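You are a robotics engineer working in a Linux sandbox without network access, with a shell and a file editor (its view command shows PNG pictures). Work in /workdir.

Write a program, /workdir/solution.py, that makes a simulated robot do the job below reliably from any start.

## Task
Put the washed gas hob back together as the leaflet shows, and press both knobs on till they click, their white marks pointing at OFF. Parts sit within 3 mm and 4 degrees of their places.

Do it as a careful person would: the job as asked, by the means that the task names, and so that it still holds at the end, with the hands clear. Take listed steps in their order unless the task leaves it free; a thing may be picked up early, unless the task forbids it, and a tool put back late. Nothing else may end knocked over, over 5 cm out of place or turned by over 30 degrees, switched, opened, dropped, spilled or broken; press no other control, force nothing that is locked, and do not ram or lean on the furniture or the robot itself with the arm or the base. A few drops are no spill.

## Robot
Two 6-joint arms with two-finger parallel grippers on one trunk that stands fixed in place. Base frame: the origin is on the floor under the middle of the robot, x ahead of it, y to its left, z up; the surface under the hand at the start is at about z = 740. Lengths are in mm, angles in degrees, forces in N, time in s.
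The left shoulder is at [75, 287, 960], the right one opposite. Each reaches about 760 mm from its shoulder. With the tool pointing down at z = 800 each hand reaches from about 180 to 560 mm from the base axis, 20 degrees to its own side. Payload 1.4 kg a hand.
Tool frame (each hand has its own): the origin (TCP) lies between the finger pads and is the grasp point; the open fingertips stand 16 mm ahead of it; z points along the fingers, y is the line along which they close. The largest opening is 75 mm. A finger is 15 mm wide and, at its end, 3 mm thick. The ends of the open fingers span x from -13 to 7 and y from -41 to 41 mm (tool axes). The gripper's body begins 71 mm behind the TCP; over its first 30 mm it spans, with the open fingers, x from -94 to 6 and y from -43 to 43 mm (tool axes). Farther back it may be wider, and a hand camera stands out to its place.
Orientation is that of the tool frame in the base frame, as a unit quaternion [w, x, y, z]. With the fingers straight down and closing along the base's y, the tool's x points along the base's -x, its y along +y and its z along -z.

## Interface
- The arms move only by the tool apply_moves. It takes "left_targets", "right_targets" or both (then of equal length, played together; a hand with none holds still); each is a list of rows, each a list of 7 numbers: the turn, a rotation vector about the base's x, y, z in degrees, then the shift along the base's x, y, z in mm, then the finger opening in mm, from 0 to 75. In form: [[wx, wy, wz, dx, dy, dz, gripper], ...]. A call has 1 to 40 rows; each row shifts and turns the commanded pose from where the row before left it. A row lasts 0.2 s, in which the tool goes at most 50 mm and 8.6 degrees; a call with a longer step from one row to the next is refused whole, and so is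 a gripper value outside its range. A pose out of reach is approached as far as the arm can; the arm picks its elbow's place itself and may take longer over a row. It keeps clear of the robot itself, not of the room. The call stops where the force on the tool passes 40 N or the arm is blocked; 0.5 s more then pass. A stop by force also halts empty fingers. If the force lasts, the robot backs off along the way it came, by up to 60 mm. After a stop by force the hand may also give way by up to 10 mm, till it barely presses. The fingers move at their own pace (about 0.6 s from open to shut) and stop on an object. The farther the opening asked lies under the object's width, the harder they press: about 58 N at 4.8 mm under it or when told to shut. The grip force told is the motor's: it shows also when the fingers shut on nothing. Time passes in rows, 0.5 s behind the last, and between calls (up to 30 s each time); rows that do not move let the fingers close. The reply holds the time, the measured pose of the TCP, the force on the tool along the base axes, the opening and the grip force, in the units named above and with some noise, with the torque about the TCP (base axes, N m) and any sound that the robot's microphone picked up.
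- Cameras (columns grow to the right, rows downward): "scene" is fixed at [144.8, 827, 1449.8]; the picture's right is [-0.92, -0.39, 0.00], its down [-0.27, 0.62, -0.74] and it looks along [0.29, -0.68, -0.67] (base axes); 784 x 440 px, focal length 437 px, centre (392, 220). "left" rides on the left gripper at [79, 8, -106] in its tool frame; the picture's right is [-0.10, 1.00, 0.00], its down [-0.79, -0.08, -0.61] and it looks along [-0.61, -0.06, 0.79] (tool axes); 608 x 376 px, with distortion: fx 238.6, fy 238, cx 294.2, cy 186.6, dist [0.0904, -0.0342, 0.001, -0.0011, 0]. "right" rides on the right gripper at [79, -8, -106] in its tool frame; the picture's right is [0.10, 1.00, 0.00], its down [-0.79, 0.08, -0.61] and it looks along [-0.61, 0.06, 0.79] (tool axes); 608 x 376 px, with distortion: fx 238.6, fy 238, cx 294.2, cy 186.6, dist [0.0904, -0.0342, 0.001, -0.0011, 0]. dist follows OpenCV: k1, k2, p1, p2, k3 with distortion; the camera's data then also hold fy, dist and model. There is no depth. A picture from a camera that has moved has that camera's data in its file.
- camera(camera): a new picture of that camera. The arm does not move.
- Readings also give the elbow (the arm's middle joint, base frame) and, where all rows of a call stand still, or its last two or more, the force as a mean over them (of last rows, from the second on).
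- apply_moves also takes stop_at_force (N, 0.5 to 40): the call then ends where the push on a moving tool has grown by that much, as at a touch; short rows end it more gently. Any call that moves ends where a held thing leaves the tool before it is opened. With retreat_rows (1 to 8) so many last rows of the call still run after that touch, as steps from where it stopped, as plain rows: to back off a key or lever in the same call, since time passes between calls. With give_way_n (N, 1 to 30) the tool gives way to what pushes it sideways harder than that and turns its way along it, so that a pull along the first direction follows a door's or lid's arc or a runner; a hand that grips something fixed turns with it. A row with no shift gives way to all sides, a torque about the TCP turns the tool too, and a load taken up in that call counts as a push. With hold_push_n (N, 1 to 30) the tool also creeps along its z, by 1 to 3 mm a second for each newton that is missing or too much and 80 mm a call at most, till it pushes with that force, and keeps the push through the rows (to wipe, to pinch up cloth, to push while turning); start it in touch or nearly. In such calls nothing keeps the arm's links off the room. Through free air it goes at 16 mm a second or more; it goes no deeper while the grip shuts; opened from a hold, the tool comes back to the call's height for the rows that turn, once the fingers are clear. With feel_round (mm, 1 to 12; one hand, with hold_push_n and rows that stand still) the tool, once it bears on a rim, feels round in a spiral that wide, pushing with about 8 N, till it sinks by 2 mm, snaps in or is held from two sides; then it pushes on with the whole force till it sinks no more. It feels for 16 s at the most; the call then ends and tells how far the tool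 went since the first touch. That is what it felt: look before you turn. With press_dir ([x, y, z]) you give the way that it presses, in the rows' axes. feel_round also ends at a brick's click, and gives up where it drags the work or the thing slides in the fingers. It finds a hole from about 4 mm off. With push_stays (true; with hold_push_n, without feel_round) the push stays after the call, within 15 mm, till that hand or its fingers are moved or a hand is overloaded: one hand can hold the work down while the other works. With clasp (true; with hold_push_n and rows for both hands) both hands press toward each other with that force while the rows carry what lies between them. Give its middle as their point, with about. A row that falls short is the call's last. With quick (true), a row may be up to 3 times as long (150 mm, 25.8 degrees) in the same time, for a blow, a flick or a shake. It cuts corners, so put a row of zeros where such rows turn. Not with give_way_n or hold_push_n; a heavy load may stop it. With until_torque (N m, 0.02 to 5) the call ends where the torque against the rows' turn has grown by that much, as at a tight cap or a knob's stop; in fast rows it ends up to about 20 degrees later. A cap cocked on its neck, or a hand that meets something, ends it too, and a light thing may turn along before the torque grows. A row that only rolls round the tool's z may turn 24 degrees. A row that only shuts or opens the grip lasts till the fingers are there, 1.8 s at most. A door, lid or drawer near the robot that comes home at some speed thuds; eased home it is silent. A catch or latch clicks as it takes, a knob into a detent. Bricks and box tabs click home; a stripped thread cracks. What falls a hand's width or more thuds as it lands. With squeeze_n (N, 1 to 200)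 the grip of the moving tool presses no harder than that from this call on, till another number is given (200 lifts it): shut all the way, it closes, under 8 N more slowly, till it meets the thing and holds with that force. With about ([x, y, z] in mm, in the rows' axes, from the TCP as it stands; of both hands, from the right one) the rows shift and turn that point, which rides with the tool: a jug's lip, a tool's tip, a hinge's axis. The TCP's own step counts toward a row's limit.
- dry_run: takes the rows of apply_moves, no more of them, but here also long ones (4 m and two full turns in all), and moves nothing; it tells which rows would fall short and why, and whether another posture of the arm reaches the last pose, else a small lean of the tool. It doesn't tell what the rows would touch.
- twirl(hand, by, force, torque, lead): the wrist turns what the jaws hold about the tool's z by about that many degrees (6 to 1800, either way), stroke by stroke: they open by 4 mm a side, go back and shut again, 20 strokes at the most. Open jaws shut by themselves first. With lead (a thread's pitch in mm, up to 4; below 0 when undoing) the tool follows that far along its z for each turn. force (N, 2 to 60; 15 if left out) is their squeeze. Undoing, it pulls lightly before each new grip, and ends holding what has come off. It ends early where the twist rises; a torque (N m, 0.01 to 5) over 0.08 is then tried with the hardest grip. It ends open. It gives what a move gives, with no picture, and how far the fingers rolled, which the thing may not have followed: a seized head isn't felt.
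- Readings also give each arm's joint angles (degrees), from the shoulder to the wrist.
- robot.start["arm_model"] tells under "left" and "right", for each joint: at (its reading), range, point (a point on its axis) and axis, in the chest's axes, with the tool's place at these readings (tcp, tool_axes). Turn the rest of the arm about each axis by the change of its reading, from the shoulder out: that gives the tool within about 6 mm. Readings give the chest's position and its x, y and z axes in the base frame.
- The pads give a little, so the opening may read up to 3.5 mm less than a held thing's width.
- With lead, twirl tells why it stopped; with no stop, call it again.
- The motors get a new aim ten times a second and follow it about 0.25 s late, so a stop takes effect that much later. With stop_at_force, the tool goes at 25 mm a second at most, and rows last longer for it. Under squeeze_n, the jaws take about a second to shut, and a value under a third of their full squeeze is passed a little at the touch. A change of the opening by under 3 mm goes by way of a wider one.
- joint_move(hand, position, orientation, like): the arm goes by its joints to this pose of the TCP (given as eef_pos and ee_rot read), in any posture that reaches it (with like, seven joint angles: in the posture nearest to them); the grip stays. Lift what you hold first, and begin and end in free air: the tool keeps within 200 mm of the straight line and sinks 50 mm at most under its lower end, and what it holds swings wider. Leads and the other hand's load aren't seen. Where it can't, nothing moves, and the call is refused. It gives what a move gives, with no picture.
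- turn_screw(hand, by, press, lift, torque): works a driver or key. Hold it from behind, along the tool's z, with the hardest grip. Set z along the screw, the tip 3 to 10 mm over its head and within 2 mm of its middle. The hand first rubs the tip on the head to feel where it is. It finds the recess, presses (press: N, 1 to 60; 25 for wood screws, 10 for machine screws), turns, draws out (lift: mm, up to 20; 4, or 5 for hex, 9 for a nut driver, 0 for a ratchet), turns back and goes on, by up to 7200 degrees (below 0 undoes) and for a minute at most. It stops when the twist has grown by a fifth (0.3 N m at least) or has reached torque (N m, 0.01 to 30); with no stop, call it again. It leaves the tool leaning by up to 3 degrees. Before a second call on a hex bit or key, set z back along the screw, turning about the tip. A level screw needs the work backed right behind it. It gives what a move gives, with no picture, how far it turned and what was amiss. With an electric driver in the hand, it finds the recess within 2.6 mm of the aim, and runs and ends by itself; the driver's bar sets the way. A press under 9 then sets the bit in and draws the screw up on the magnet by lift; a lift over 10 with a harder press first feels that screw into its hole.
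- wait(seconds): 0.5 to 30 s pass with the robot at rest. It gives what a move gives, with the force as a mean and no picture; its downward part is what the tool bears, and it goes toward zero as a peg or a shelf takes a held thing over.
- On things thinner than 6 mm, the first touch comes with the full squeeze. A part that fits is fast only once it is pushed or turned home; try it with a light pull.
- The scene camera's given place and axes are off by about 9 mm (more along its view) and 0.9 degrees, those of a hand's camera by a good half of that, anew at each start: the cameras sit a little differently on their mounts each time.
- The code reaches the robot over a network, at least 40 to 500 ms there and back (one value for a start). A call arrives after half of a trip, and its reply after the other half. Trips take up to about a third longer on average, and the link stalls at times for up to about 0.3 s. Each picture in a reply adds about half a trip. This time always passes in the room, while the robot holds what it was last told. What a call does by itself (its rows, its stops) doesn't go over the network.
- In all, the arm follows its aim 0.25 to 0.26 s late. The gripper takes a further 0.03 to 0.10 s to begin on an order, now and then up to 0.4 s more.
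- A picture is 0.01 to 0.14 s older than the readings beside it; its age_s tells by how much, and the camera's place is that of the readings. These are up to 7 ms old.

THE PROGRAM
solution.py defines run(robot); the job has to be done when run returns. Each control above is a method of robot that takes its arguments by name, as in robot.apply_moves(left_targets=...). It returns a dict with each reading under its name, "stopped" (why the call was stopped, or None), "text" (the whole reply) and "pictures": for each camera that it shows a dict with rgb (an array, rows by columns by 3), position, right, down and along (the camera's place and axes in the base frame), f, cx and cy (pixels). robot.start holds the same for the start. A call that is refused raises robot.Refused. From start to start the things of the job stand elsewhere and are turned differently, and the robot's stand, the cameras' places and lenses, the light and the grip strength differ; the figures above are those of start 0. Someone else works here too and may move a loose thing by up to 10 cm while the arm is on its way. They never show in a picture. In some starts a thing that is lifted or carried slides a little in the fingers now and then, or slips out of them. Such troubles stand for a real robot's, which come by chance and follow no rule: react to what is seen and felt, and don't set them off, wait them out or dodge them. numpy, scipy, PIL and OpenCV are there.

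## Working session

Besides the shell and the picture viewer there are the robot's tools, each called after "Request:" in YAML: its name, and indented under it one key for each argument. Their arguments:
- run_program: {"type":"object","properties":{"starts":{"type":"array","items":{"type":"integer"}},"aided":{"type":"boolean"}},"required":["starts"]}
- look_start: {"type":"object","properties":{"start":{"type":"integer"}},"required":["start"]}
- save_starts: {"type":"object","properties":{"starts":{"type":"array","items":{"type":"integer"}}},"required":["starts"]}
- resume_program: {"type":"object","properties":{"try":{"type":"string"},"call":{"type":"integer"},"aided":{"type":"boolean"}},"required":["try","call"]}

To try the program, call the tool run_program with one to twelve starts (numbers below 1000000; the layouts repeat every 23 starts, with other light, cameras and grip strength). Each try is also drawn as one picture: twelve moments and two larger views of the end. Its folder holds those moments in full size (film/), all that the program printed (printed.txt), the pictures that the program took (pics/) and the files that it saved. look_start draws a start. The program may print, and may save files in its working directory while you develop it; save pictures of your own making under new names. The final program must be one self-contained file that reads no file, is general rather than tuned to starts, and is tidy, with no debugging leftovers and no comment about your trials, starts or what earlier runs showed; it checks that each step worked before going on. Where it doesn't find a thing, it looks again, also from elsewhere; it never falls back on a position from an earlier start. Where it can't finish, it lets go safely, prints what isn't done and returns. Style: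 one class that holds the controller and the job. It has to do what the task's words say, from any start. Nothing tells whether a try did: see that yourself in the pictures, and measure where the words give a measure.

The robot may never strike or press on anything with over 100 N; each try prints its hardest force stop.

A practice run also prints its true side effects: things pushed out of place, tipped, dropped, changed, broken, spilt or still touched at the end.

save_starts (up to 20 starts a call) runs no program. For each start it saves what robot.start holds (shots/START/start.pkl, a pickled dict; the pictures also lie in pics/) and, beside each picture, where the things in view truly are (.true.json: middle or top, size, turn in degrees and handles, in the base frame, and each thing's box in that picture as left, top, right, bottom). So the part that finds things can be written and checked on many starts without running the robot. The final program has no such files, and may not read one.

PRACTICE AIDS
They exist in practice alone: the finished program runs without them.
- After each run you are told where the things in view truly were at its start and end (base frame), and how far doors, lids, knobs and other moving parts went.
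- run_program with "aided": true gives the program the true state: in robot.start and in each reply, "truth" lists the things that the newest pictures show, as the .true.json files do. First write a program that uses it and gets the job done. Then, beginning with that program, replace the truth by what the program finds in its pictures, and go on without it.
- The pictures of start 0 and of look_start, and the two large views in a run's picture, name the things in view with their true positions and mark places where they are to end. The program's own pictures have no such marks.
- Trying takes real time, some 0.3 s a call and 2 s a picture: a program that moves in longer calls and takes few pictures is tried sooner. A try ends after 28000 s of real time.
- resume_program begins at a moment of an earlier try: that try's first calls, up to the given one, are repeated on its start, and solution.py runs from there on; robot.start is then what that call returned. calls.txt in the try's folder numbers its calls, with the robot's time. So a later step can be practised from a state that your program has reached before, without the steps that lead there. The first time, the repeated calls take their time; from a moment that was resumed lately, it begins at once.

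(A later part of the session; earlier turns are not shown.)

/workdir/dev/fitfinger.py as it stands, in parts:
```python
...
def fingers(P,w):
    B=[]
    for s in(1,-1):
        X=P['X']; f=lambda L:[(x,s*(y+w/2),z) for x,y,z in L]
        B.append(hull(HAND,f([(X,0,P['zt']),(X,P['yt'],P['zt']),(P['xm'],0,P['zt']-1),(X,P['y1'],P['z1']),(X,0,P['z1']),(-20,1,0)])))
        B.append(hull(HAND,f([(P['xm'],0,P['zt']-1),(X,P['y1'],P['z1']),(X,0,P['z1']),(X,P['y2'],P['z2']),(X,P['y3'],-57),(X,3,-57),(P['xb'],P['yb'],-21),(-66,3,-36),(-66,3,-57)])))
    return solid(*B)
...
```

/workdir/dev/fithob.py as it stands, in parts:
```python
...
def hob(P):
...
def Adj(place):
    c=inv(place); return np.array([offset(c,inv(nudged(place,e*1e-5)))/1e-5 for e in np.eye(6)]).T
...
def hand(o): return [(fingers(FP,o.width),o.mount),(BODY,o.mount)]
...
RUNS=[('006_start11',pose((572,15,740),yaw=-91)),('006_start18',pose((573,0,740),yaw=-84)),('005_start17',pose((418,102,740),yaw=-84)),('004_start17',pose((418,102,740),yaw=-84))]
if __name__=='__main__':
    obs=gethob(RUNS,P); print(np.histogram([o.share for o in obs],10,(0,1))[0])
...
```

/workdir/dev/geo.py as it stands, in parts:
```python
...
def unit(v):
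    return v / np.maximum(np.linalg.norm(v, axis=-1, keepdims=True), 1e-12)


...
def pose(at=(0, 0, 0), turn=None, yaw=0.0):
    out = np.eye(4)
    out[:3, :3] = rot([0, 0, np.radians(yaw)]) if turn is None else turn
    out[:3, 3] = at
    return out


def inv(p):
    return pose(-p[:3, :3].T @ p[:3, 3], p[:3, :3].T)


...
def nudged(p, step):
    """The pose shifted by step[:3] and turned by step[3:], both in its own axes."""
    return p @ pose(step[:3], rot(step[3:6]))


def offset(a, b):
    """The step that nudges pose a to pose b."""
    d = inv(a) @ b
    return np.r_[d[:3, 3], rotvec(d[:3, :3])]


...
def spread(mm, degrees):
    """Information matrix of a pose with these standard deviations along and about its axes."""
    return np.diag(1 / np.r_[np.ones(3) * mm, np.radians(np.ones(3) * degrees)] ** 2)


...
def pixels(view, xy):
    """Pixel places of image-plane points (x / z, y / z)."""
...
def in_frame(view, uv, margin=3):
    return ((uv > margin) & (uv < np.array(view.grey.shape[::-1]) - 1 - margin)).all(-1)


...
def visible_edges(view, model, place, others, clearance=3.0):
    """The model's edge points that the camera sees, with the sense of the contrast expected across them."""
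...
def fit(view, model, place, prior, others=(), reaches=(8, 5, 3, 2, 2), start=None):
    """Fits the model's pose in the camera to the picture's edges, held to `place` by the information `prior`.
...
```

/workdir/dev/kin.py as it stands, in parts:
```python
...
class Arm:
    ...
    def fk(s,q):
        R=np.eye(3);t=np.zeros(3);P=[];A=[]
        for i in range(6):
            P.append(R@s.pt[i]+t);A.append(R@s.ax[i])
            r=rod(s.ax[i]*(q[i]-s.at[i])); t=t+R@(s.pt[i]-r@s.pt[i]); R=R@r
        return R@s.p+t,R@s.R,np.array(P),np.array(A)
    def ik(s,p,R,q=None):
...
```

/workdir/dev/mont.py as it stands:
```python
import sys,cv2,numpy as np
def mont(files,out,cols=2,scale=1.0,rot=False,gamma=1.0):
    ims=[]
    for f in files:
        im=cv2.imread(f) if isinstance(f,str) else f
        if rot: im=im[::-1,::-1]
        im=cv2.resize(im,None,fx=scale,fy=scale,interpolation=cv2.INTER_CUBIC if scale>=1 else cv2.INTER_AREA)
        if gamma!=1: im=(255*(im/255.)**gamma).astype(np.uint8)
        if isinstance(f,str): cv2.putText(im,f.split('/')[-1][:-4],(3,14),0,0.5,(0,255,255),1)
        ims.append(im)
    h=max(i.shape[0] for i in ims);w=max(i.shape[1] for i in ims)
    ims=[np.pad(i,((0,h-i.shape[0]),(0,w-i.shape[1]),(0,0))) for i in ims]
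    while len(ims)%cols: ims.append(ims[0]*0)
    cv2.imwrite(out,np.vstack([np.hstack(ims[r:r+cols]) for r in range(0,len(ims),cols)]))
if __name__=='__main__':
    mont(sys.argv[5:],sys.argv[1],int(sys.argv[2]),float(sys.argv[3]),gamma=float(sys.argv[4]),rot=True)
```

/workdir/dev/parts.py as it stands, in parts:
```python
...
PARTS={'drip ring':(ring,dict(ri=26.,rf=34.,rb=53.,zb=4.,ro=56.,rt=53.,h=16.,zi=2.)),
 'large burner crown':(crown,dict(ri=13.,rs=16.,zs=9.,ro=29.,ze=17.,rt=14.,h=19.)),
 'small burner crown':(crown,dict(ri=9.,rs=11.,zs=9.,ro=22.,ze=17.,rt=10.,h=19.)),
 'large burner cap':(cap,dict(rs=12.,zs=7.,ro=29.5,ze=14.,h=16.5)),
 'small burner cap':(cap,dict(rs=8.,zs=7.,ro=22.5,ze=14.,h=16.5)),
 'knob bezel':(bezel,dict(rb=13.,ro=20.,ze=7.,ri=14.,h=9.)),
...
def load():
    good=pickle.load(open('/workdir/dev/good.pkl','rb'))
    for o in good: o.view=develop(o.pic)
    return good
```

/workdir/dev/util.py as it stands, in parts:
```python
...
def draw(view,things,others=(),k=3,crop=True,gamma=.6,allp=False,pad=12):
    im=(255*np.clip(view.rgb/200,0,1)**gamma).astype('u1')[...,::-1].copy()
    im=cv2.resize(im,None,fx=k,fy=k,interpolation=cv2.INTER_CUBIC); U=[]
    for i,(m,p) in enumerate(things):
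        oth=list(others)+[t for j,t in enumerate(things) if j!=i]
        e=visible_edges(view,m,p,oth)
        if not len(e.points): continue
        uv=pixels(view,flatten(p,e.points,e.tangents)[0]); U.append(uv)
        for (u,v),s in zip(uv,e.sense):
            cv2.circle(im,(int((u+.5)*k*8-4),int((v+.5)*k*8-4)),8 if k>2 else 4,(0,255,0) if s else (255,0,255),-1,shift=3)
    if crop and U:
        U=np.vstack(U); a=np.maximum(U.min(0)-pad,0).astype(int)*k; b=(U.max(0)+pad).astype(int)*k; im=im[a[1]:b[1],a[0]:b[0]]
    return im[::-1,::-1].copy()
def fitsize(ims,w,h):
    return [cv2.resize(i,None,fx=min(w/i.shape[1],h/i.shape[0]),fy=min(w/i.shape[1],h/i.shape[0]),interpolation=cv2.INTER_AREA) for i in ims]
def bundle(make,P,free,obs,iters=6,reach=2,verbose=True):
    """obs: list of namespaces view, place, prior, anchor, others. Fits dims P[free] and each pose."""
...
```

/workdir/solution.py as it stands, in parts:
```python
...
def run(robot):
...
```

View /tmp/a.png

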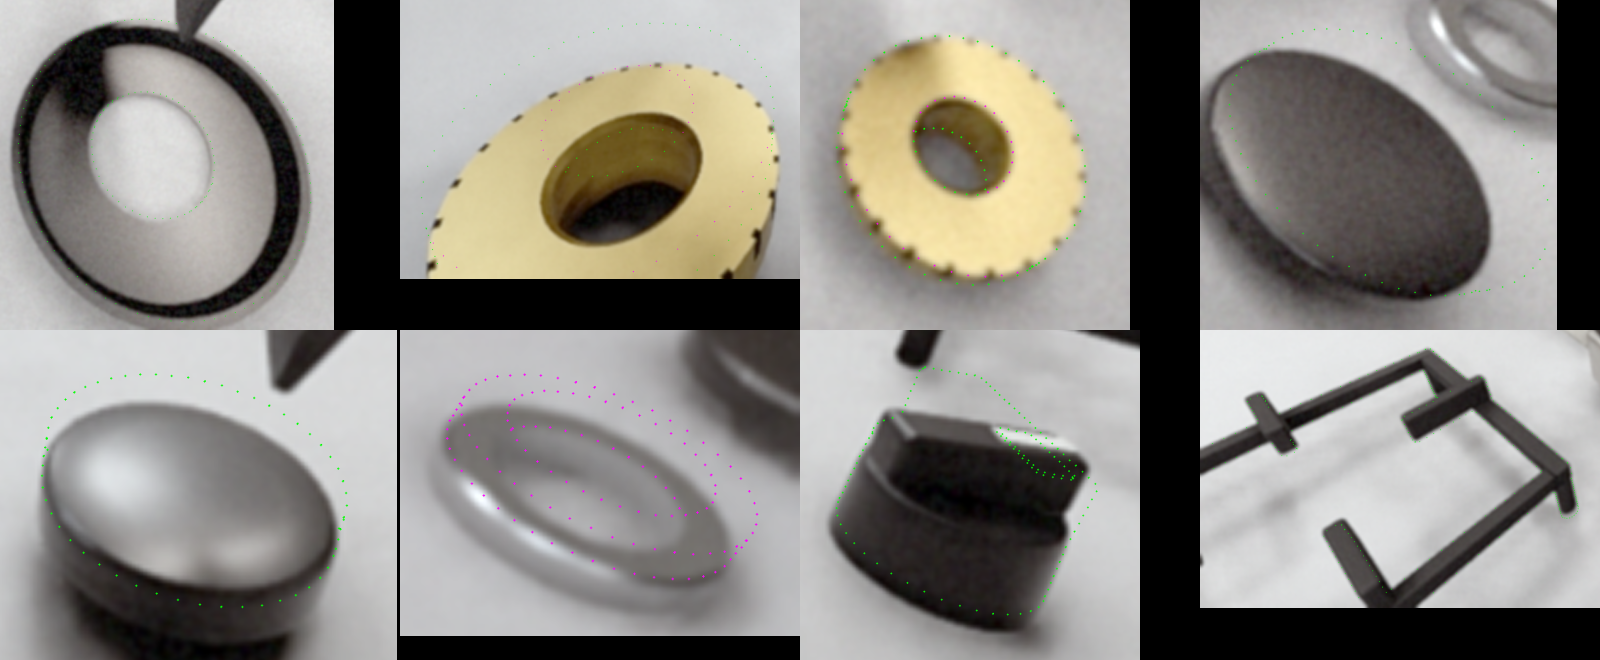

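```bash
cd /workdir; cat >> dev/parts.py <<'E'
def collect(good,name,HM,dz=-10.5,maxd=330):
    mk,P=PARTS[name]; R=[]; m=mk(P); yaws={}
    for o in good:
        for t in o.truth or []:
            if t['name']!=name: continue
            oth=hand(o)+[(HM,o.place)]; best=None
            for dy in (range(0,360,30) if name=='hob knob' else [0]):
                w=pose((*t['centre'][:2],740+dz),yaw=t['yaw']+dy); p=o.place@inv(o.hp)@w
                if np.linalg.norm(p[:3,3])>maxd: break
                e=visible_edges(o.view,m,p,oth); e0=visible_edges(o.view,m,p,[])
                if len(e.points)<40 or len(e.points)<.8*len(e0.points) or not in_frame(o.view,pixels(o.view,p[:2,3]/p[2,3]),25): break
                pr=spread((3,3,1),(.3,.3,15)); f=fit(o.view,m,p,pr,oth,reaches=(7,5,3,3,2))
                if best is None or f.share>best.share: best=SimpleNamespace(view=o.view,place=f.place,anchor=p,prior=pr,others=oth,share=f.share,dy=dy,t=t,o=o)
            if best: R.append(best)
    R.sort(key=lambda r:np.linalg.norm(r.place[:3,3])); return R
E
sed -i 's/cv2.circle(im,(int((u+.5)\*k\*8-4),int((v+.5)\*k\*8-4)),8 if k>2 else 4/cv2.circle(im,(int((u+.5)*k*8-4),int((v+.5)*k*8-4)),int(max(8,k*np.ptp(uv,axis=0).max()\/40))/' dev/util.py
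cat > /tmp/t.py <<'E'
import sys; sys.path.insert(0,'/workdir/dev')
from parts import *
good=load(); HP=pickle.load(open('/workdir/dev/hobP.pkl','rb')); HM=hob(HP)
ims=[]
for name,(mk,P) in PARTS.items():
    R=collect(good,name,HM,maxd=300 if name!='pan support' else 400); G=[r for r in R if r.share>.4][:25]
    print(name,len(G),end=' ')
    bundle(mk,P,list(P),G,iters=8,reach=2,verbose=False); bundle(mk,P,list(P),G,iters=1,reach=2)
    print('   offs',np.median([offset(r.anchor,r.place)[:3] for r in G],0).round(1), [(r.t['yaw'],round(r.dy+np.degrees(offset(r.anchor,r.place)[5]))) for r in G[:12]] if name=='hob knob' else '')
    ims+=[draw(r.view,[(mk(P),r.place)],r.others,k=5) for r in G[:2]]
mont(fitsize(ims,400,300),'/tmp/a.png',4)
pickle.dump({k:v[1] for k,v in PARTS.items()},open('/workdir/dev/partsP.pkl','wb'))
E
python3 /tmp/t.py | sed 's/shares.*//'
```

```text
drip ring 1 rms 0.23 ri=24.96(0.11) rf=34.00(0.71) rb=53.00(0.71) zb=4.00(0.71) ro=56.94(0.17) rt=53.00(0.71) h=15.76(0.22) zi=-0.04(0.26) 
   offs [-6.4 -1.8 -0.2] 
large burner crown 3 rms 0.31 ri=13.12(0.07) rs=16.00(0.71) zs=11.85(0.51) ro=29.27(0.08) ze=20.19(0.32) rt=14.00(0.71) h=23.01(0.34) 
   offs [ 3.4 -0.5  0.1] 
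small burner crown 2 rms 0.28 ri=8.96(0.09) rs=11.00(0.71) zs=12.19(0.48) ro=22.30(0.09) ze=21.21(0.41) rt=10.00(0.71) h=22.24(0.41) 
   offs [ 1.6 -3.5  0.1] 
large burner cap 7 rms 0.22 rs=12.00(0.71) zs=7.48(0.71) ro=29.47(0.07) ze=14.49(0.24) h=16.50(0.71) 
   offs [ 0.6 -3.8  0.1] 
small burner cap 7 rms 0.22 rs=8.00(0.71) zs=8.09(0.47) ro=22.55(0.07) ze=14.45(0.43) h=16.50(0.71) 
   offs [ 2.9 -0.7 -0. ] 
knob bezel 20 rms 0.27 rb=15.34(0.10) ro=19.17(0.03) ze=10.94(0.13) ri=13.10(0.03) h=10.91(0.14) 
   offs [-0.3 -1.5 -0.1] 
hob knob 10 rms 0.22 ro=16.83(0.05) rt=15.83(0.05) ze=17.22(0.18) w=4.77(0.05) y0=-14.70(0.08) y1=14.93(0.08) h=30.00(0.11) mw=2.31(0.03) m0=1.77(0.08) m1=13.71(0.07) 
   offs [-0.5 -0.2 -0. ] [(-137.0, 3), (-47.0, 358), (-47.0, 1), (-47.0, 0), (-47.0, 1), (138.0, 2), (138.0, 0), (-47.0, 1), (138.0, 0), (-47.0, 1)]
pan support 13 rms 0.21 o=70.35(0.05) i=62.91(0.06) z0=25.36(0.06) z1=33.67(0.06) fw=3.08(0.02) f0=34.93(0.05) f1=69.97(0.07) fz=35.56(0.07) h=49.68(0.07) fr=3.93(0.02) s=66.65(0.05) 
   offs [-4.9  0.6  0.6] 
```

View /tmp/a.png

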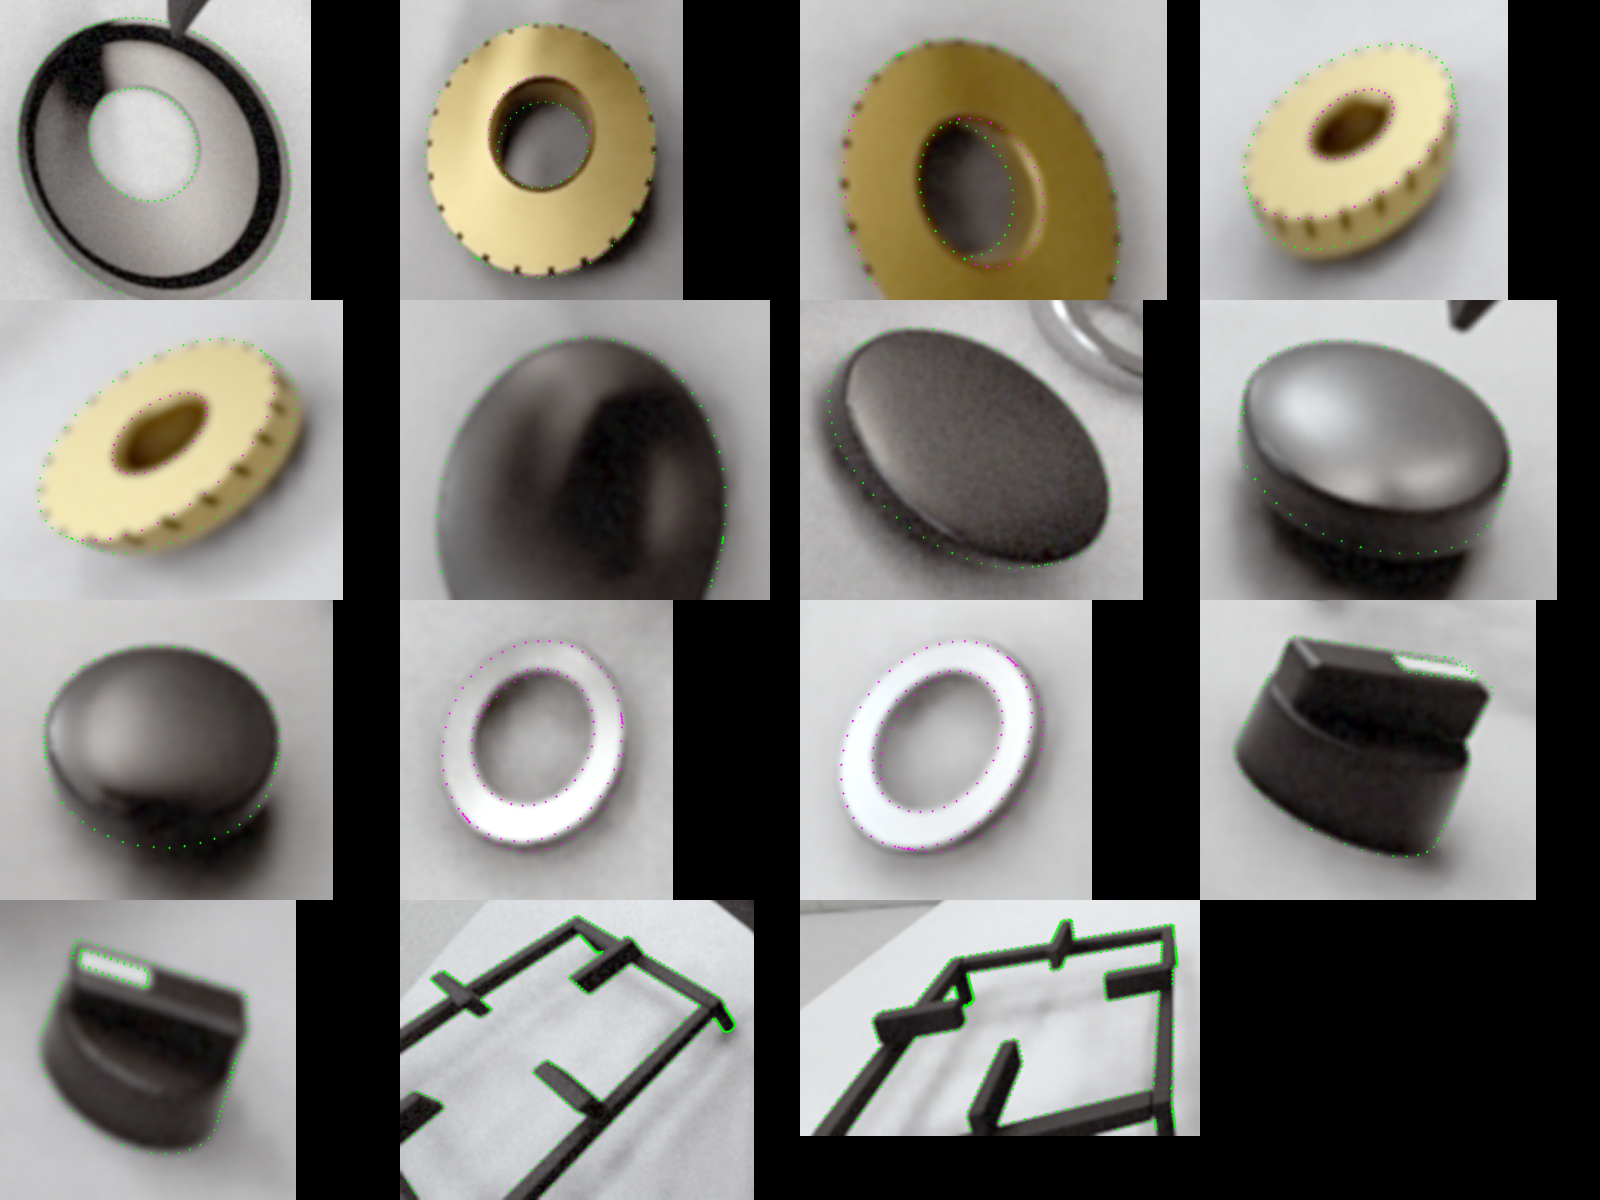

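```bash
cd /workdir
cat > /tmp/t.py <<'E'
import sys; sys.path.insert(0,'/workdir/dev')
from parts import *
from kin import Arm
from scipy.optimize import least_squares
good=load()
np.set_printoptions(linewidth=200,suppress=True)
for run in('006_start11','006_start18'):
  st=pickle.load(open(f'/workdir/shots/{run[-2:]}/start.pkl','rb'))
  L=pickle.load(open(f'/workdir/runs/{run}/log.pkl','rb'))
  for h in('left','right'):
    a=Arm(st['arm_model'][h],np.array([0,0,960.])); G=[o for o in good if o.run==run and o.hand==h and o.count>120]
    rows=[]
    for o in G:
        true=o.hp@pose((0,0,10.5))@inv(o.place)@o.mount
        p,R,_,_=a.fk(o.q); 
        q,e=a.ik(true[:3,3],true[:3,:3],o.q); 
        qs=[(r['t'],np.array(r[h+'_joint angles'])[[0,1,3,4,5,6]]) for r in L if 't' in r and r['t']<o.read['t']]
        rows.append(np.r_[np.degrees(o.q),np.degrees(q-o.q),true[:3,3]-p,np.sign(np.degrees(o.q)-qs[-1][1])])
    rows=np.array(rows); print(run,h,'mean',rows[:,6:15].mean(0).round(2),'sd',rows[:,6:15].std(0).round(2))
    if run=='006_start11' and h=='left': print(rows[-16:].round(1))
    print('  corr with dir',[round(np.polyfit(rows[:,15+i],rows[:,6+i],1)[0],2) for i in range(6)])
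E
python3 /tmp/t.py | sed 's/np.float64//g'
```

```text
006_start11 left mean [-2.27  2.34 -4.57  5.76 -3.17 -0.18 -2.59 10.36  0.78] sd [0.31 1.35 2.4  1.63 0.39 0.18 2.55 4.88 5.78]
[[ 19.   49.5  58.5  45.2  93.2   6.2  -1.9   2.6  -5.2   6.2  -3.1  -0.   -3.6  10.8  -1.8  -1.    1.   -1.   -1.   -1.   -1. ]
 [ 11.8  44.9  65.4  53.9  96.8  23.   -1.8   2.7  -5.2   6.1  -3.1   0.   -4.4   6.8   0.9  -1.   -1.    1.    1.    1.    1. ]
 [ 14.6  42.4  67.2  35.1  59.7 -35.9  -2.7   3.2  -5.8   7.2  -3.7  -0.5  -0.6  16.7  -2.9   1.   -1.    1.   -1.   -1.   -1. ]
 [ 24.9  39.4  75.2  68.4  90.1  -5.4  -2.6   1.8  -3.9   5.   -2.6  -0.5   0.2  10.4   6.5   1.   -1.    1.    1.    1.    1. ]
 [ 11.6  36.5  72.5  57.3  86.8 -11.9  -2.3   2.5  -4.7   6.   -3.2  -0.2  -4.3   9.3   2.8  -1.   -1.   -1.   -1.   -1.   -1. ]
 [ 31.4  45.3  53.   74.2 101.6  60.   -2.1   3.4  -6.9   7.1  -2.7   0.   -1.1  10.9   3.9   1.    1.   -1.    1.    1.    1. ]
 [ 11.6  41.1  70.1  29.4  96.8   8.   -1.9   2.4  -4.4   5.7  -3.3   0.1  -3.    9.6  -6.2  -1.   -1.    1.   -1.   -1.   -1. ]
 [ 22.7  31.1  93.4  51.5  89.2  -5.7  -2.4  -2.2   2.7   0.4  -2.    0.   -9.   13.2   3.7   1.   -1.    1.   -1.    1.    1. ]
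 [ 13.7  34.9  73.2  57.3  98.1  30.1  -1.7   2.2  -4.6   5.9  -2.9   0.1  -4.5   6.    4.   -1.    1.   -1.    1.    1.    1. ]
 [ 15.1  27.3 103.5  16.1  86.9  -4.4  -2.7   1.4  -2.4   4.8  -3.5  -0.3  -4.3  12.5  -4.2   1.   -1.    1.   -1.   -1.   -1. ]
 [ 23.6  45.7  70.5  26.2  83.2  -8.8  -2.6   2.1  -5.1   5.5  -3.6  -0.3   5.6  14.2   2.1   1.   -1.    1.   -1.    1.    1. ]
 [ 16.8  42.2  77.3  28.1  79.2 -16.8  -2.3   2.1  -3.9   5.8  -3.5  -0.2  -3.   12.4  -3.5  -1.    1.   -1.   -1.   -1.   -1. ]
 [ -4.8  20.3  90.6  79.2  90.5  -5.4  -2.1   2.2  -4.5   5.2  -3.   -0.2  -1.    1.6  11.   -1.   -1.    1.    1.    1.    1. ]
 [ -4.8  20.2  90.6  79.4  90.6  -5.3  -2.2   2.2  -4.4   5.1  -3.   -0.2  -1.4   1.8  10.5   0.   -1.    0.    1.    1.    1. ]
 [ -4.9  20.2  90.6  79.4  90.6  -5.3  -2.1   2.2  -4.4   5.1  -3.   -0.2  -1.2   1.4  10.2  -1.    0.    0.    0.    0.   -1. ]
 [ -4.9  20.1  90.7  79.4  90.8  -5.   -2.1   2.2  -4.4   5.1  -2.9  -0.2  -1.    1.4  10.6   0.   -1.    1.    0.    1.    1. ]]
  corr with dir [(-0.23), (0.84), (1.55), (0.72), (0.21), (0.05)]
006_start11 right mean [ 0.49 -4.01  4.73 -3.7   0.17 -3.64 -3.64  0.07  9.94] sd [0.62 1.   2.34 1.41 0.31 0.62 2.75 3.53 2.06]
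  corr with dir [(0.1), (-0.24), (-0.3), (-0.11), (0.04), (0.26)]
006_start18 left mean [ 0.21 -2.78  2.94 -1.76  0.9  -2.57 -2.27  3.43  8.44] sd [0.48 0.73 1.8  1.19 0.31 0.48 2.66 2.54 1.68]
  corr with dir [(0.05), (-0.24), (-0.81), (0.2), (0.04), (0.11)]
006_start18 right mean [-1.04  2.1  -4.47  5.47 -0.13  0.59 -1.29 -9.15  2.15] sd [0.36 1.33 2.41 1.5  0.38 0.29 2.64 3.85 5.63]
  corr with dir [(-0.24), (0.48), (1.08), (0.68), (-0.03), (0.05)]
```

```bash
cd /workdir; cat > dev/kincal.py <<'E'
import sys; sys.path.insert(0,'/workdir/dev')
from parts import *
from kin import Arm
from scipy.optimize import least_squares
good=pickle.load(open('/workdir/dev/good.pkl','rb'))
np.set_printoptions(linewidth=200,suppress=True,precision=2)
def torques(a,q):
    p,R,P,A=a.fk(q); g=np.array([0,0,-9.81e-3])
    masses=[(2,(P[1]+P[2])/2,1.2),(3,(P[2]+P[3])/2,1.0),(4,P[3]*.5+P[4]*.5,.4),(5,P[5],.4),(6,p+R@[-44,0,-90],.6)]
    return np.array([sum(A[j]@np.cross(c-P[j],m*g) for k,c,m in masses if k>j) for j in range(6)])
S=[]
for run in('006_start11','006_start18'):
  st=pickle.load(open(f'/workdir/shots/{run[-2:]}/start.pkl','rb')); L=pickle.load(open(f'/workdir/runs/{run}/log.pkl','rb'))
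  for h in('left','right'):
    a=Arm(st['arm_model'][h],np.array([0,0,960.])); G=[o for o in good if o.run==run and o.hand==h and o.count>120]
    for o in G:
        qs=np.array([np.array(r[h+'_joint angles'])[[0,1,3,4,5,6]] for r in L if 't' in r and r['t']<=o.read['t']])
        d=np.zeros(6)
        for x in np.diff(qs,axis=0): d=np.clip(d+x/.6,-1,1)
        o.dir=d; o.tau=torques(a,o.q); p,R,_,_=a.fk(o.q); o.fix=inv(pose(p,R))@o.tool
        C=np.linalg.inv(o.info+1e-6*np.eye(6)); o.W=np.linalg.cholesky(np.linalg.inv(C*4+Adj(inv(o.place))@np.linalg.inv(spread(.2,.05))@Adj(inv(o.place)).T)).T
    S.append((run,h,a,G))
def model(use):
  for run,h,a,G in S:
    def pred(x,o):
        dq=np.radians(x[:6]+x[6:12]*o.tau*use['sag']+x[12:18]*o.dir*use['back']+x[33:39]*np.tanh(o.tau/.1)*use['gb']*[0,0,0,0,1,0])
        p,R,_,_=a.fk(o.q+dq); tool=pose(x[30:33]*use['base'])@pose(p,R)@o.fix
        cam=nudged(tool@inv(o.mount),np.r_[x[18:21],np.radians(x[21:24])])
        hp=o.hp@pose((x[24],x[25],10.5+x[26]),yaw=x[27])
        return inv(cam)@hp
    sig=np.r_[[3]*6,[.5]*6,[1]*6,[.7]*3,[.4]*3,.3,.3,1,.3,.02,1,3,3,3,[1]*6]
    def res(x,raw=False):
        r=[]
        for o in G:
            pl=o.place.copy(); pl[:3,3]*=1+x[28]
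            if raw: r.append(offset(inv(pred(x,o))@o.mount,inv(pl)@o.mount)*[1,1,1,57.3,57.3,57.3])
            else: r.append(o.W@offset(pl,pred(x,o)))
        return np.array(r) if raw else np.r_[np.concatenate(r),x/sig]
    r=least_squares(res,np.zeros(39),loss='soft_l1',x_scale=sig,max_nfev=12); x=r.x; E=res(x,True)
    print(run,h,'cost %.0f'%r.cost,len(G),'mad',1.48*np.median(abs(E),0),'\n   off',x[:6],'sag',x[6:12]*use['sag'],'back',x[12:18]*use['back'],'mount',x[18:24],'hob',x[24:28],'scale%.4f'%x[28],'base',x[30:33]*use['base'],'gb',x[37].round(2))
for use in(dict(sag=0,back=0,base=0,gb=0),dict(sag=1,back=1,base=0,gb=1)):
    print(use); model(use)
print(np.array([o.tau for o in S[0][3]]).mean(0),np.array([o.tau for o in S[0][3]]).std(0))
E
time python3 dev/kincal.py
```

```text
{'sag': 0, 'back': 0, 'base': 0, 'gb': 0}
006_start11 left cost 344 26 mad [2.18 1.36 0.81 0.2  0.32 0.22] 
   off [-2.19  0.75 -0.52  3.52 -3.17  0.81] sag [ 0.  0.  0. -0. -0. -0.] back [ 0. -0.  0. -0. -0.  0.] mount [-0.04  0.42 -6.95 -0.21  0.03  0.14] hob [-1.29 -7.49 -2.61  0.89] scale0.0097 base [0. 0. 0.] gb 0.0
006_start11 right cost 394 34 mad [2.79 1.37 1.77 0.25 0.33 0.16] 
   off [ 0.36 -1.5   2.15 -3.18 -0.41 -3.77] sag [-0.  0.  0. -0.  0. -0.] back [ 0.  0.  0. -0.  0. -0.] mount [ 0.25 -0.23 -2.25 -0.31 -0.04 -0.3 ] hob [-0.02  0.07 -0.07  0.23] scale-0.0228 base [0. 0. 0.] gb 0.0
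006_start18 left cost 170 30 mad [0.7  0.6  1.07 0.3  0.1  0.16] 
   off [ 0.4  -0.64  0.78 -1.52  0.83 -2.59] sag [-0. -0. -0. -0.  0.  0.] back [-0. -0.  0. -0.  0. -0.] mount [-0.16 -0.05 -5.06 -0.3  -0.08  0.06] hob [ 0.09  0.17 -0.86 -0.32] scale-0.0100 base [0. 0. 0.] gb 0.0
006_start18 right cost 449 34 mad [2.65 1.76 1.18 0.26 0.3  0.18] 
   off [-1.09  1.62 -2.13  3.73  0.12  2.31] sag [ 0.  0. -0.  0. -0.  0.] back [-0. -0. -0. -0. -0.  0.] mount [ 1.23  0.39 -6.6  -0.21  0.37 -0.5 ] hob [ 0.45 -1.68 -4.54 -1.2 ] scale0.0110 base [0. 0. 0.] gb 0.0
{'sag': 1, 'back': 1, 'base': 0, 'gb': 1}
006_start11 left cost 276 26 mad [2.33 0.83 1.3  0.38 0.42 0.16] 
   off [-2.28  3.03 -3.39  4.95 -3.14  0.65] sag [-0.   -0.09  0.03  0.39  0.06 -0.  ] back [-0.23  0.02  0.1  -0.17 -0.13 -0.03] mount [-0.29  0.31 -0.82 -0.55 -0.14  0.11] hob [-0.19 -0.52 -1.47  0.71] scale-0.0006 base [0. 0. 0.] gb 0.37
006_start11 right cost 331 34 mad [3.09 1.05 3.22 0.6  1.19 0.15] 
   off [ 0.39 -2.61  0.11 -1.88 -0.42 -3.68] sag [-0.    0.13  0.18  0.1   0.01  0.  ] back [-0.12 -0.03  0.02 -0.11 -0.05 -0.1 ] mount [-0.03 -0.05 -0.12 -0.07 -0.06 -0.09] hob [-0.01  0.02  0.01  0.02] scale-0.0217 base [0. 0. 0.] gb 0.31
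006_start18 left cost 54 30 mad [0.51 0.46 0.62 0.17 0.15 0.13] 
   off [ 0.38 -1.92  2.04 -2.1   0.54 -2.28] sag [ 0.    0.11 -0.16  0.76  0.09 -0.  ] back [-0.12 -0.09 -0.07  0.01 -0.06  0.04] mount [-0.26  0.87 -2.83 -0.53  0.03  0.5 ] hob [ 0.12  0.22 -0.51 -0.25] scale-0.0179 base [0. 0. 0.] gb 0.34
006_start18 right cost 535 34 mad [2.53 1.59 2.28 0.5  0.3  0.14] 
   off [-0.95  1.1  -2.27  4.06  0.08  1.03] sag [ 0.   -0.   -0.02  0.28  0.02 -0.  ] back [-0.23 -0.06 -0.04 -0.14 -0.17 -0.08] mount [ 0.02  0.11 -0.04 -0.05  0.15  0.12] hob [-0.01 -0.03 -0.13 -0.22] scale0.0005 base [0. 0. 0.] gb 0.3
[ 0.    9.7   5.11  0.51  0.02 -0.  ] [0.   1.55 0.38 0.4  0.1  0.  ]
real	0m22.804s
user	0m22.595s
sys	0m0.157s
```

```bash
cd /workdir; python3 - <<'E'
s=open('dev/kincal.py').read()
s=s.replace("    r=least_squares(res,np.zeros(39),loss='soft_l1',x_scale=sig,max_nfev=12); x=r.x; E=res(x,True)\n","""    x=np.zeros(39)
    for it in range(8):
        r0=res(x); J=np.array([(res(x+e*sig*1e-3)-r0)/1e-3 for e in np.eye(39)]).T
        n=(r0[:-39].reshape(-1,6)**2).sum(1); w=np.r_[np.repeat(1/(1+n/(2*np.median(n)+6)),6),np.ones(39)]
        x-=sig*np.linalg.solve(J.T@(J*w[:,None]),J.T@(w*r0))
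    r=SimpleNamespace(cost=np.median(n)); E=res(x,True)
    if use['sag'] and run=='006_start11' and h=='left': print(np.c_[E,n,[o.count for o in G],[np.degrees(o.q) for o in G]].round(1))
""")
open('dev/kincal.py','w').write(s)
E
time python3 dev/kincal.py
```

```text
{'sag': 0, 'back': 0, 'base': 0, 'gb': 0}
006_start11 left cost 38 26 mad [2.79 1.81 1.33 0.43 0.52 0.23] 
   off [-2.44  1.1  -1.13  3.44 -3.35  0.65] sag [0. 0. 0. 0. 0. 0.] back [0. 0. 0. 0. 0. 0.] mount [-0.3   0.18 -5.14 -0.01  0.05  0.08] hob [-1.24 -2.54 -3.79  1.02] scale0.0120 base [0. 0. 0.] gb 0.0
006_start11 right cost 19 34 mad [0.72 1.36 1.42 0.25 0.42 0.21] 
   off [ 0.27 -0.7   1.33 -2.95 -0.69 -3.48] sag [0. 0. 0. 0. 0. 0.] back [0. 0. 0. 0. 0. 0.] mount [ 0.47  1.26 -7.33 -0.62 -0.2  -0.57] hob [-0.78  1.22 -0.55  0.01] scale-0.0136 base [0. 0. 0.] gb 0.0
006_start18 left cost 14 30 mad [0.61 1.   1.14 0.36 0.15 0.22] 
   off [ 0.37 -0.12  0.68 -1.83  0.72 -2.65] sag [0. 0. 0. 0. 0. 0.] back [0. 0. 0. 0. 0. 0.] mount [-0.06  0.93 -7.06 -0.38  0.02  0.02] hob [ 0.35  0.53 -2.8  -0.31] scale-0.0082 base [0. 0. 0.] gb 0.0
006_start18 right cost 33 34 mad [1.79 1.97 1.41 0.34 0.42 0.24] 
   off [-1.08  1.22 -1.27  3.17 -0.02  2.29] sag [0. 0. 0. 0. 0. 0.] back [0. 0. 0. 0. 0. 0.] mount [ 0.91  0.27 -6.41 -0.24  0.24 -0.38] hob [ 1.14 -2.86 -4.61 -1.38] scale0.0093 base [0. 0. 0.] gb 0.0
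{'sag': 1, 'back': 1, 'base': 0, 'gb': 1}
[[   1.1   -1.1   -0.2   -0.3   -0.2    0.1   10.5  472.    21.9   28.8   90.3   16.9   99.9   10.9]
 [   6.3   -0.9    5.2    0.8    1.3   -0.6 1003.2  461.    23.    59.9   35.6   52.5   65.1  -34. ]
 [   2.4    0.4    2.    -0.2    0.7   -0.1  179.4  711.    24.3   42.6   70.2   41.    85.3   -9.2]
 [   2.8    0.4   -0.3   -0.3    0.1    0.    52.6  426.    25.5   22.5  102.2   39.    83.6  -19.1]
 [  -2.9    1.9    0.5    0.1    0.1    0.1  121.9  529.    19.2   60.9   42.8   47.4   76.5  -23.3]
 [   0.6   -0.2   -0.6   -0.2   -0.3   -0.1    5.9  395.    16.2   25.8   95.6   34.8  107.5   34.8]
 [   0.9    0.    -0.7   -0.1   -0.3    0.     8.9  721.    15.7   24.   103.    16.6   88.9   -1.4]
 [  -0.4    0.8    1.2    0.4    0.2   -0.2    8.4  612.     4.2   43.1   67.3   32.3   57.6  -35.5]
 [  -1.2    0.5   -0.1    0.2    0.4   -0.1   10.7  613.     9.5   52.3   52.5   56.3   77.9  -31.8]
 [  -0.3   -1.1   -1.    -0.5   -0.1    0.1   21.7  585.    32.4   46.6   63.    65.7   95.9   51.1]
 [  -1.1   -0.1    0.6   -0.3    0.3   -0.    24.1  493.    19.    49.5   58.5   45.2   93.2    6.2]
 [  -0.4   -0.9   -0.4   -0.4    0.2   -0.1   14.4  419.    11.8   44.9   65.4   53.9   96.8   23. ]
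 [  -1.     1.1    0.9    0.3    0.2    0.     9.4  537.    14.6   42.4   67.2   35.1   59.7  -35.9]
 [  -0.8    1.2   -1.4   -0.7   -0.1    0.2   28.6  132.    24.9   39.4   75.2   68.4   90.1   -5.4]
 [   0.5   -0.    -0.7    0.1    0.3   -0.2    7.4  660.    11.6   36.5   72.5   57.3   86.8  -11.9]
 [   0.3   -1.6   -1.7   -0.5   -0.1    0.    18.2  774.    31.4   45.3   53.    74.2  101.6   60. ]
 [  -1.2   -0.9    0.6   -0.2   -0.    -0.1   16.7  249.    11.6   41.1   70.1   29.4   96.8    8. ]
 [   7.6    0.1    0.4   -1.6   -2.5    0.1    7.2  137.    22.7   31.1   93.4   51.5   89.2   -5.7]
 [   1.    -0.3   -1.8   -0.4    0.    -0.    10.9  530.    13.7   34.9   73.2   57.3   98.1   30.1]
 [   1.    -0.7   -0.5    0.1   -0.2    0.1   25.   683.    15.1   27.3  103.5   16.1   86.9   -4.4]
 [ -10.3    1.3   -1.5   -0.2   -1.1    0.4 1702.9  584.    23.6   45.7   70.5   26.2   83.2   -8.8]
 [  -0.3    0.4    0.3    0.1    0.1   -0.     4.7  679.    16.8   42.2   77.3   28.1   79.2  -16.8]
 [   2.1   -1.    -1.4   -0.2   -0.3   -0.1    4.7  480.    -4.8   20.3   90.6   79.2   90.5   -5.4]
 [   2.5   -0.6   -1.4   -0.2   -0.3   -0.1    4.8  474.    -4.8   20.2   90.6   79.4   90.6   -5.3]
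 [   2.2   -0.7   -1.    -0.3   -0.4   -0.     4.2  508.    -4.9   20.2   90.6   79.4   90.6   -5.3]
 [   1.9   -0.7   -1.3   -0.3   -0.3   -0.1    1.8  417.    -4.9   20.1   90.7   79.4   90.8   -5. ]]
006_start11 left cost 11 26 mad [1.68 1.1  1.24 0.38 0.35 0.15] 
   off [-2.17  3.21 -2.22  4.09 -3.1   0.5 ] sag [ 0.   -0.1  -0.08  0.7  -0.09 -0.  ] back [-0.22 -0.    0.06 -0.08 -0.11 -0.03] mount [-0.03  0.27 -1.16 -0.66  0.01 -0.03] hob [-0.59 -1.25 -3.66  0.66] scale-0.0033 base [0. 0. 0.] gb 0.42
006_start11 right cost 9 34 mad [0.88 0.76 1.34 0.29 0.37 0.13] 
   off [ 0.4  -2.48  2.86 -2.84 -0.33 -3.77] sag [ 0.    0.13 -0.3   0.83  0.26  0.  ] back [-0.13 -0.02 -0.04 -0.02 -0.05 -0.02] mount [ 0.17  0.25 -2.9  -0.77 -0.11 -0.26] hob [-0.59  0.98  1.39  0.29] scale-0.0214 base [0. 0. 0.] gb 0.31
006_start18 left cost 3 30 mad [0.54 0.42 0.62 0.19 0.17 0.13] 
   off [ 0.37 -2.11  2.05 -2.12  0.5  -2.32] sag [ 0.    0.12 -0.14  0.86  0.26 -0.  ] back [-0.12 -0.1  -0.08  0.02 -0.06  0.04] mount [-0.48  0.51 -1.97 -0.56  0.07  0.5 ] hob [ 0.14  0.23 -0.56 -0.24] scale-0.0183 base [0. 0. 0.] gb 0.39
006_start18 right cost 13 34 mad [1.45 0.92 0.9  0.33 0.33 0.13] 
   off [-1.06  2.53 -2.58  3.64 -0.01  2.09] sag [ 0.   -0.07  0.1   0.41  0.32  0.  ] back [-0.18 -0.04  0.   -0.06 -0.05  0.  ] mount [ 0.82 -0.5  -2.11 -0.74  0.26 -0.37] hob [ 0.73 -1.88 -5.46 -1.08] scale-0.0016 base [0. 0. 0.] gb 0.53
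[ 0.    9.7   5.11  0.51  0.02 -0.  ] [0.   1.55 0.38 0.4  0.1  0.  ]
real	0m16.735s
user	0m16.694s
sys	0m0.126s
```

```bash
cd /workdir; cat > dev/kincal2.py <<'E'
import sys; sys.path.insert(0,'/workdir/dev')
exec(open('/workdir/dev/kincal.py').read().split('def model')[0])
Q0=np.radians([15,40,70,45,90,0])
def model(name,sd,show=False):
  print('==',name)
  keys=list(sd); sig=np.concatenate([np.atleast_1d(np.array(sd[k],float)) for k in keys]); ix=np.cumsum([0]+[np.size(sd[k]) for k in keys]); N=len(sig)
  for run,h,a,G in S:
    def un(x): 
        import collections; d=collections.defaultdict(lambda:np.zeros(6)); d.update({k:x[ix[i]:ix[i+1]] for i,k in enumerate(keys)}); return d
    def pred(d,o):
        u=o.q-Q0
        dq=np.radians(d['off']+d['sag']*o.tau+d['back']*o.dir+d['gb']*np.tanh(o.tau/.1)+d['sin']*np.sin(u)+d['cos']*(np.cos(u)-1)+d['sin2']*np.sin(2*u)+d['cos2']*np.cos(2*u))
        p,R,P,A=a.fk(o.q+dq); p=p+d['len'][0]*unit(P[2]-P[1])+d['len'][1]*unit(P[3]-P[2])+d['len'][2]*R[:,2]+d['len'][3]*A[1]
        tool=pose(p,R)@o.fix
        cam=nudged(tool@inv(o.mount),np.r_[d['mount'][:3],np.radians(d['mount'][3:])])
        hp=o.hp@pose((*d['hob'][:2],10.5+d['hob'][2]),rot(np.radians(d['hob'][3:])))
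        return inv(cam)@hp
    def res(x,raw=False):
        r=[]; d=un(x)
        for o in G:
            pl=o.place.copy(); pl[:3,3]*=1+d['scale'][0]/100
            if raw: r.append(offset(inv(pred(d,o))@o.mount,inv(pl)@o.mount)*[1,1,1,57.3,57.3,57.3])
            else: r.append(o.W@offset(pl,pred(d,o)))
        return np.array(r) if raw else np.r_[np.concatenate(r),x/sig]
    x=np.zeros(N)
    for it in range(6):
        r0=res(x)
        if it<2: J=np.array([(res(x+e*sig*1e-3)-r0)/1e-3 for e in np.eye(N)]).T
        n=(r0[:-N].reshape(-1,6)**2).sum(1); w=np.r_[np.repeat(1/(1+n/(2*np.median(n)+6)),6),np.ones(N)]
        x-=sig*np.linalg.solve(J.T@(J*w[:,None]),J.T@(w*r0))
    E=res(x,True); print(run,h,'med %.1f'%np.median(n),'n>40:',(n>40).sum(),'mad',1.48*np.median(abs(E),0),' '.join(f'{k}{v}' for k,v in un(x).items() if show is True or (show and k in show)))
base=dict(off=[3]*6,sag=[.001,.2,.2,1,1,.001],back=[.3]*6,gb=[.001,.001,.001,.5,.5,.001],mount=[.7]*3+[.4]*3,hob=[.3,.3,1,.001,.001,.3],scale=2)
if __name__=='__main__':
  model('len',{**base,'len':[3]*4},['len','scale'])
  model('harm1',{**base,'sin':[2]*6,'cos':[2]*6},['sin','cos','scale'])
  model('harm12',{**base,'sin':[2]*6,'cos':[2]*6,'sin2':[1]*6,'cos2':[1]*6,'len':[3]*4,'hob':[3,3,3,1,1,1]},True)
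E
time python3 dev/kincal2.py
```

```text
== len
006_start11 left med 2.2 n>40: 4 mad [0.72 0.33 0.33 0.16 0.22 0.09] scale[0.44] len[ 5.37  5.22 -1.86  1.07]
006_start11 right med 3.4 n>40: 2 mad [0.4  0.63 0.37 0.19 0.22 0.11] scale[-2.39] len[-3.   -2.64 -5.29  1.35]
006_start18 left med 2.6 n>40: 0 mad [0.43 0.41 0.65 0.11 0.11 0.1 ] scale[-1.87] len[-0.67 -1.02 -4.26 -1.42]
006_start18 right med 4.8 n>40: 2 mad [0.67 0.27 0.75 0.24 0.19 0.08] scale[0.56] len[ 5.5   5.03 -3.17 -0.51]
== harm1
006_start11 left med 4.9 n>40: 4 mad [0.71 0.88 0.74 0.26 0.28 0.1 ] scale[-0.04] sin[-0.32  0.56  2.21  1.97 -0.2  -0.23] cos[-0.56  1.25  0.53 -0.01  1.29  0.27]
006_start11 right med 4.3 n>40: 3 mad [0.69 0.46 0.52 0.21 0.38 0.1 ] scale[-2.04] sin[ 0.19  1.69 -0.69 -0.7  -0.66  0.15] cos[-0.63  3.05 -0.36 -0.   -1.86 -0.34]
006_start18 left med 2.2 n>40: 0 mad [0.43 0.37 0.73 0.12 0.18 0.09] scale[-1.68] sin[ 0.17  1.04 -0.14 -0.53 -0.38  0.17] cos[ 0.38  1.19 -0.24  0.39  0.48  0.03]
006_start18 right med 6.6 n>40: 2 mad [0.89 0.82 0.59 0.3  0.22 0.1 ] scale[0.64] sin[-0.04  0.96  1.83  0.89 -0.45 -0.1 ] cos[-1.15 -1.31  0.15  0.17 -2.01  0.26]
== harm12
006_start11 left med 1.1 n>40: 4 mad [0.39 0.32 0.58 0.1  0.12 0.06] off[-1.97  0.02 -0.52  3.14 -3.21  0.76] sag[ 0.    0.1   0.    0.61 -0.01 -0.  ] back[-0.17 -0.05 -0.   -0.01 -0.05 -0.03] gb[ 0.    0.   -0.    0.19  0.05 -0.  ] mount[-0.03 -0.89 -0.94 -0.28  0.01 -0.06] hob[-2.9  -7.36 -1.29 -0.52 -0.13  0.8 ] scale[-0.84] sin[-0.31 -0.72 -0.48 -0.24 -0.05 -0.17] cos[ 0.09  0.2   0.05 -0.4   0.47 -0.2 ] sin2[ 0.08  0.11  0.38  0.49 -0.11  0.02] cos2[-0.11  0.12 -0.24  0.24  0.09  0.03] len[ 2.25  1.51 -3.62  0.91]
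006_start11 right med 1.2 n>40: 3 mad [0.4  0.29 0.29 0.08 0.12 0.06] off[ 0.29  0.09 -0.05 -2.39 -0.18 -3.87] sag[ 0.    0.    0.05 -0.21  0.77  0.  ] back[-0.15 -0.02 -0.    0.01 -0.07 -0.04] gb[ 0.    0.   -0.    0.17 -0.07  0.  ] mount[ 0.15  0.11 -0.3  -0.3   0.01 -0.2 ] hob[-0.62  1.53 -3.07 -0.74  0.01  0.32] scale[-2.01] sin[ 0.47  1.05 -0.49 -0.25  0.08 -0.12] cos[-0.19  0.28  0.28  0.58 -0.37 -0.16] sin2[-0.24 -0.36  0.28 -0.08 -0.2   0.07] cos2[-0.05  0.25 -0.21 -0.02 -0.29 -0.02] len[-1.51 -1.23 -5.49  0.01]
006_start18 left med 0.9 n>40: 0 mad [0.16 0.38 0.34 0.06 0.07 0.03] off[ 0.3   0.07 -0.25 -1.7   0.55 -2.49] sag[ 0.    0.03  0.09  0.09 -0.   -0.  ] back[-0.12 -0.06 -0.04 -0.   -0.07 -0.03] gb[ 0.   0.  -0.   0.1  0.2 -0. ] mount[-0.   -0.05 -0.38 -0.28  0.06  0.11] hob[-0.33  0.02 -3.11 -0.59 -0.02 -0.29] scale[-1.85] sin[-0.35 -0.09  0.15 -0.75  0.04  0.32] cos[ 0.01  0.15  0.1   0.26 -0.07  0.21] sin2[ 0.19  0.2   0.03  0.36  0.04 -0.21] cos2[ 0.07  0.12 -0.06  0.    0.02 -0.07] len[-0.17 -1.38 -4.9   0.09]
006_start18 right med 0.9 n>40: 2 mad [0.28 0.29 0.4  0.07 0.11 0.06] off[-0.74  0.13 -0.56  3.38  0.21  1.98] sag[ 0.    0.11 -0.02 -0.01  0.18  0.  ] back[-0.17 -0.04 -0.01  0.01 -0.07 -0.04] gb[ 0.    0.   -0.    0.2   0.03  0.  ] mount[ 0.27 -0.8  -0.95 -0.26  0.12 -0.04] hob[ 2.37 -7.79 -3.63 -0.89 -0.01 -1.1 ] scale[-0.56] sin[ 0.17  0.87 -0.34 -0.74  0.3   0.05] cos[-0.16 -0.14 -0.42 -0.46 -0.51  0.07] sin2[-0.14 -0.6   0.31  0.37 -0.35 -0.02] cos2[-0.17 -0.11 -0.12  0.3  -0.27  0.05] len[ 2.24  2.08 -4.86 -0.48]
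real	0m9.567s
user	0m11.143s
sys	0m0.127s
```

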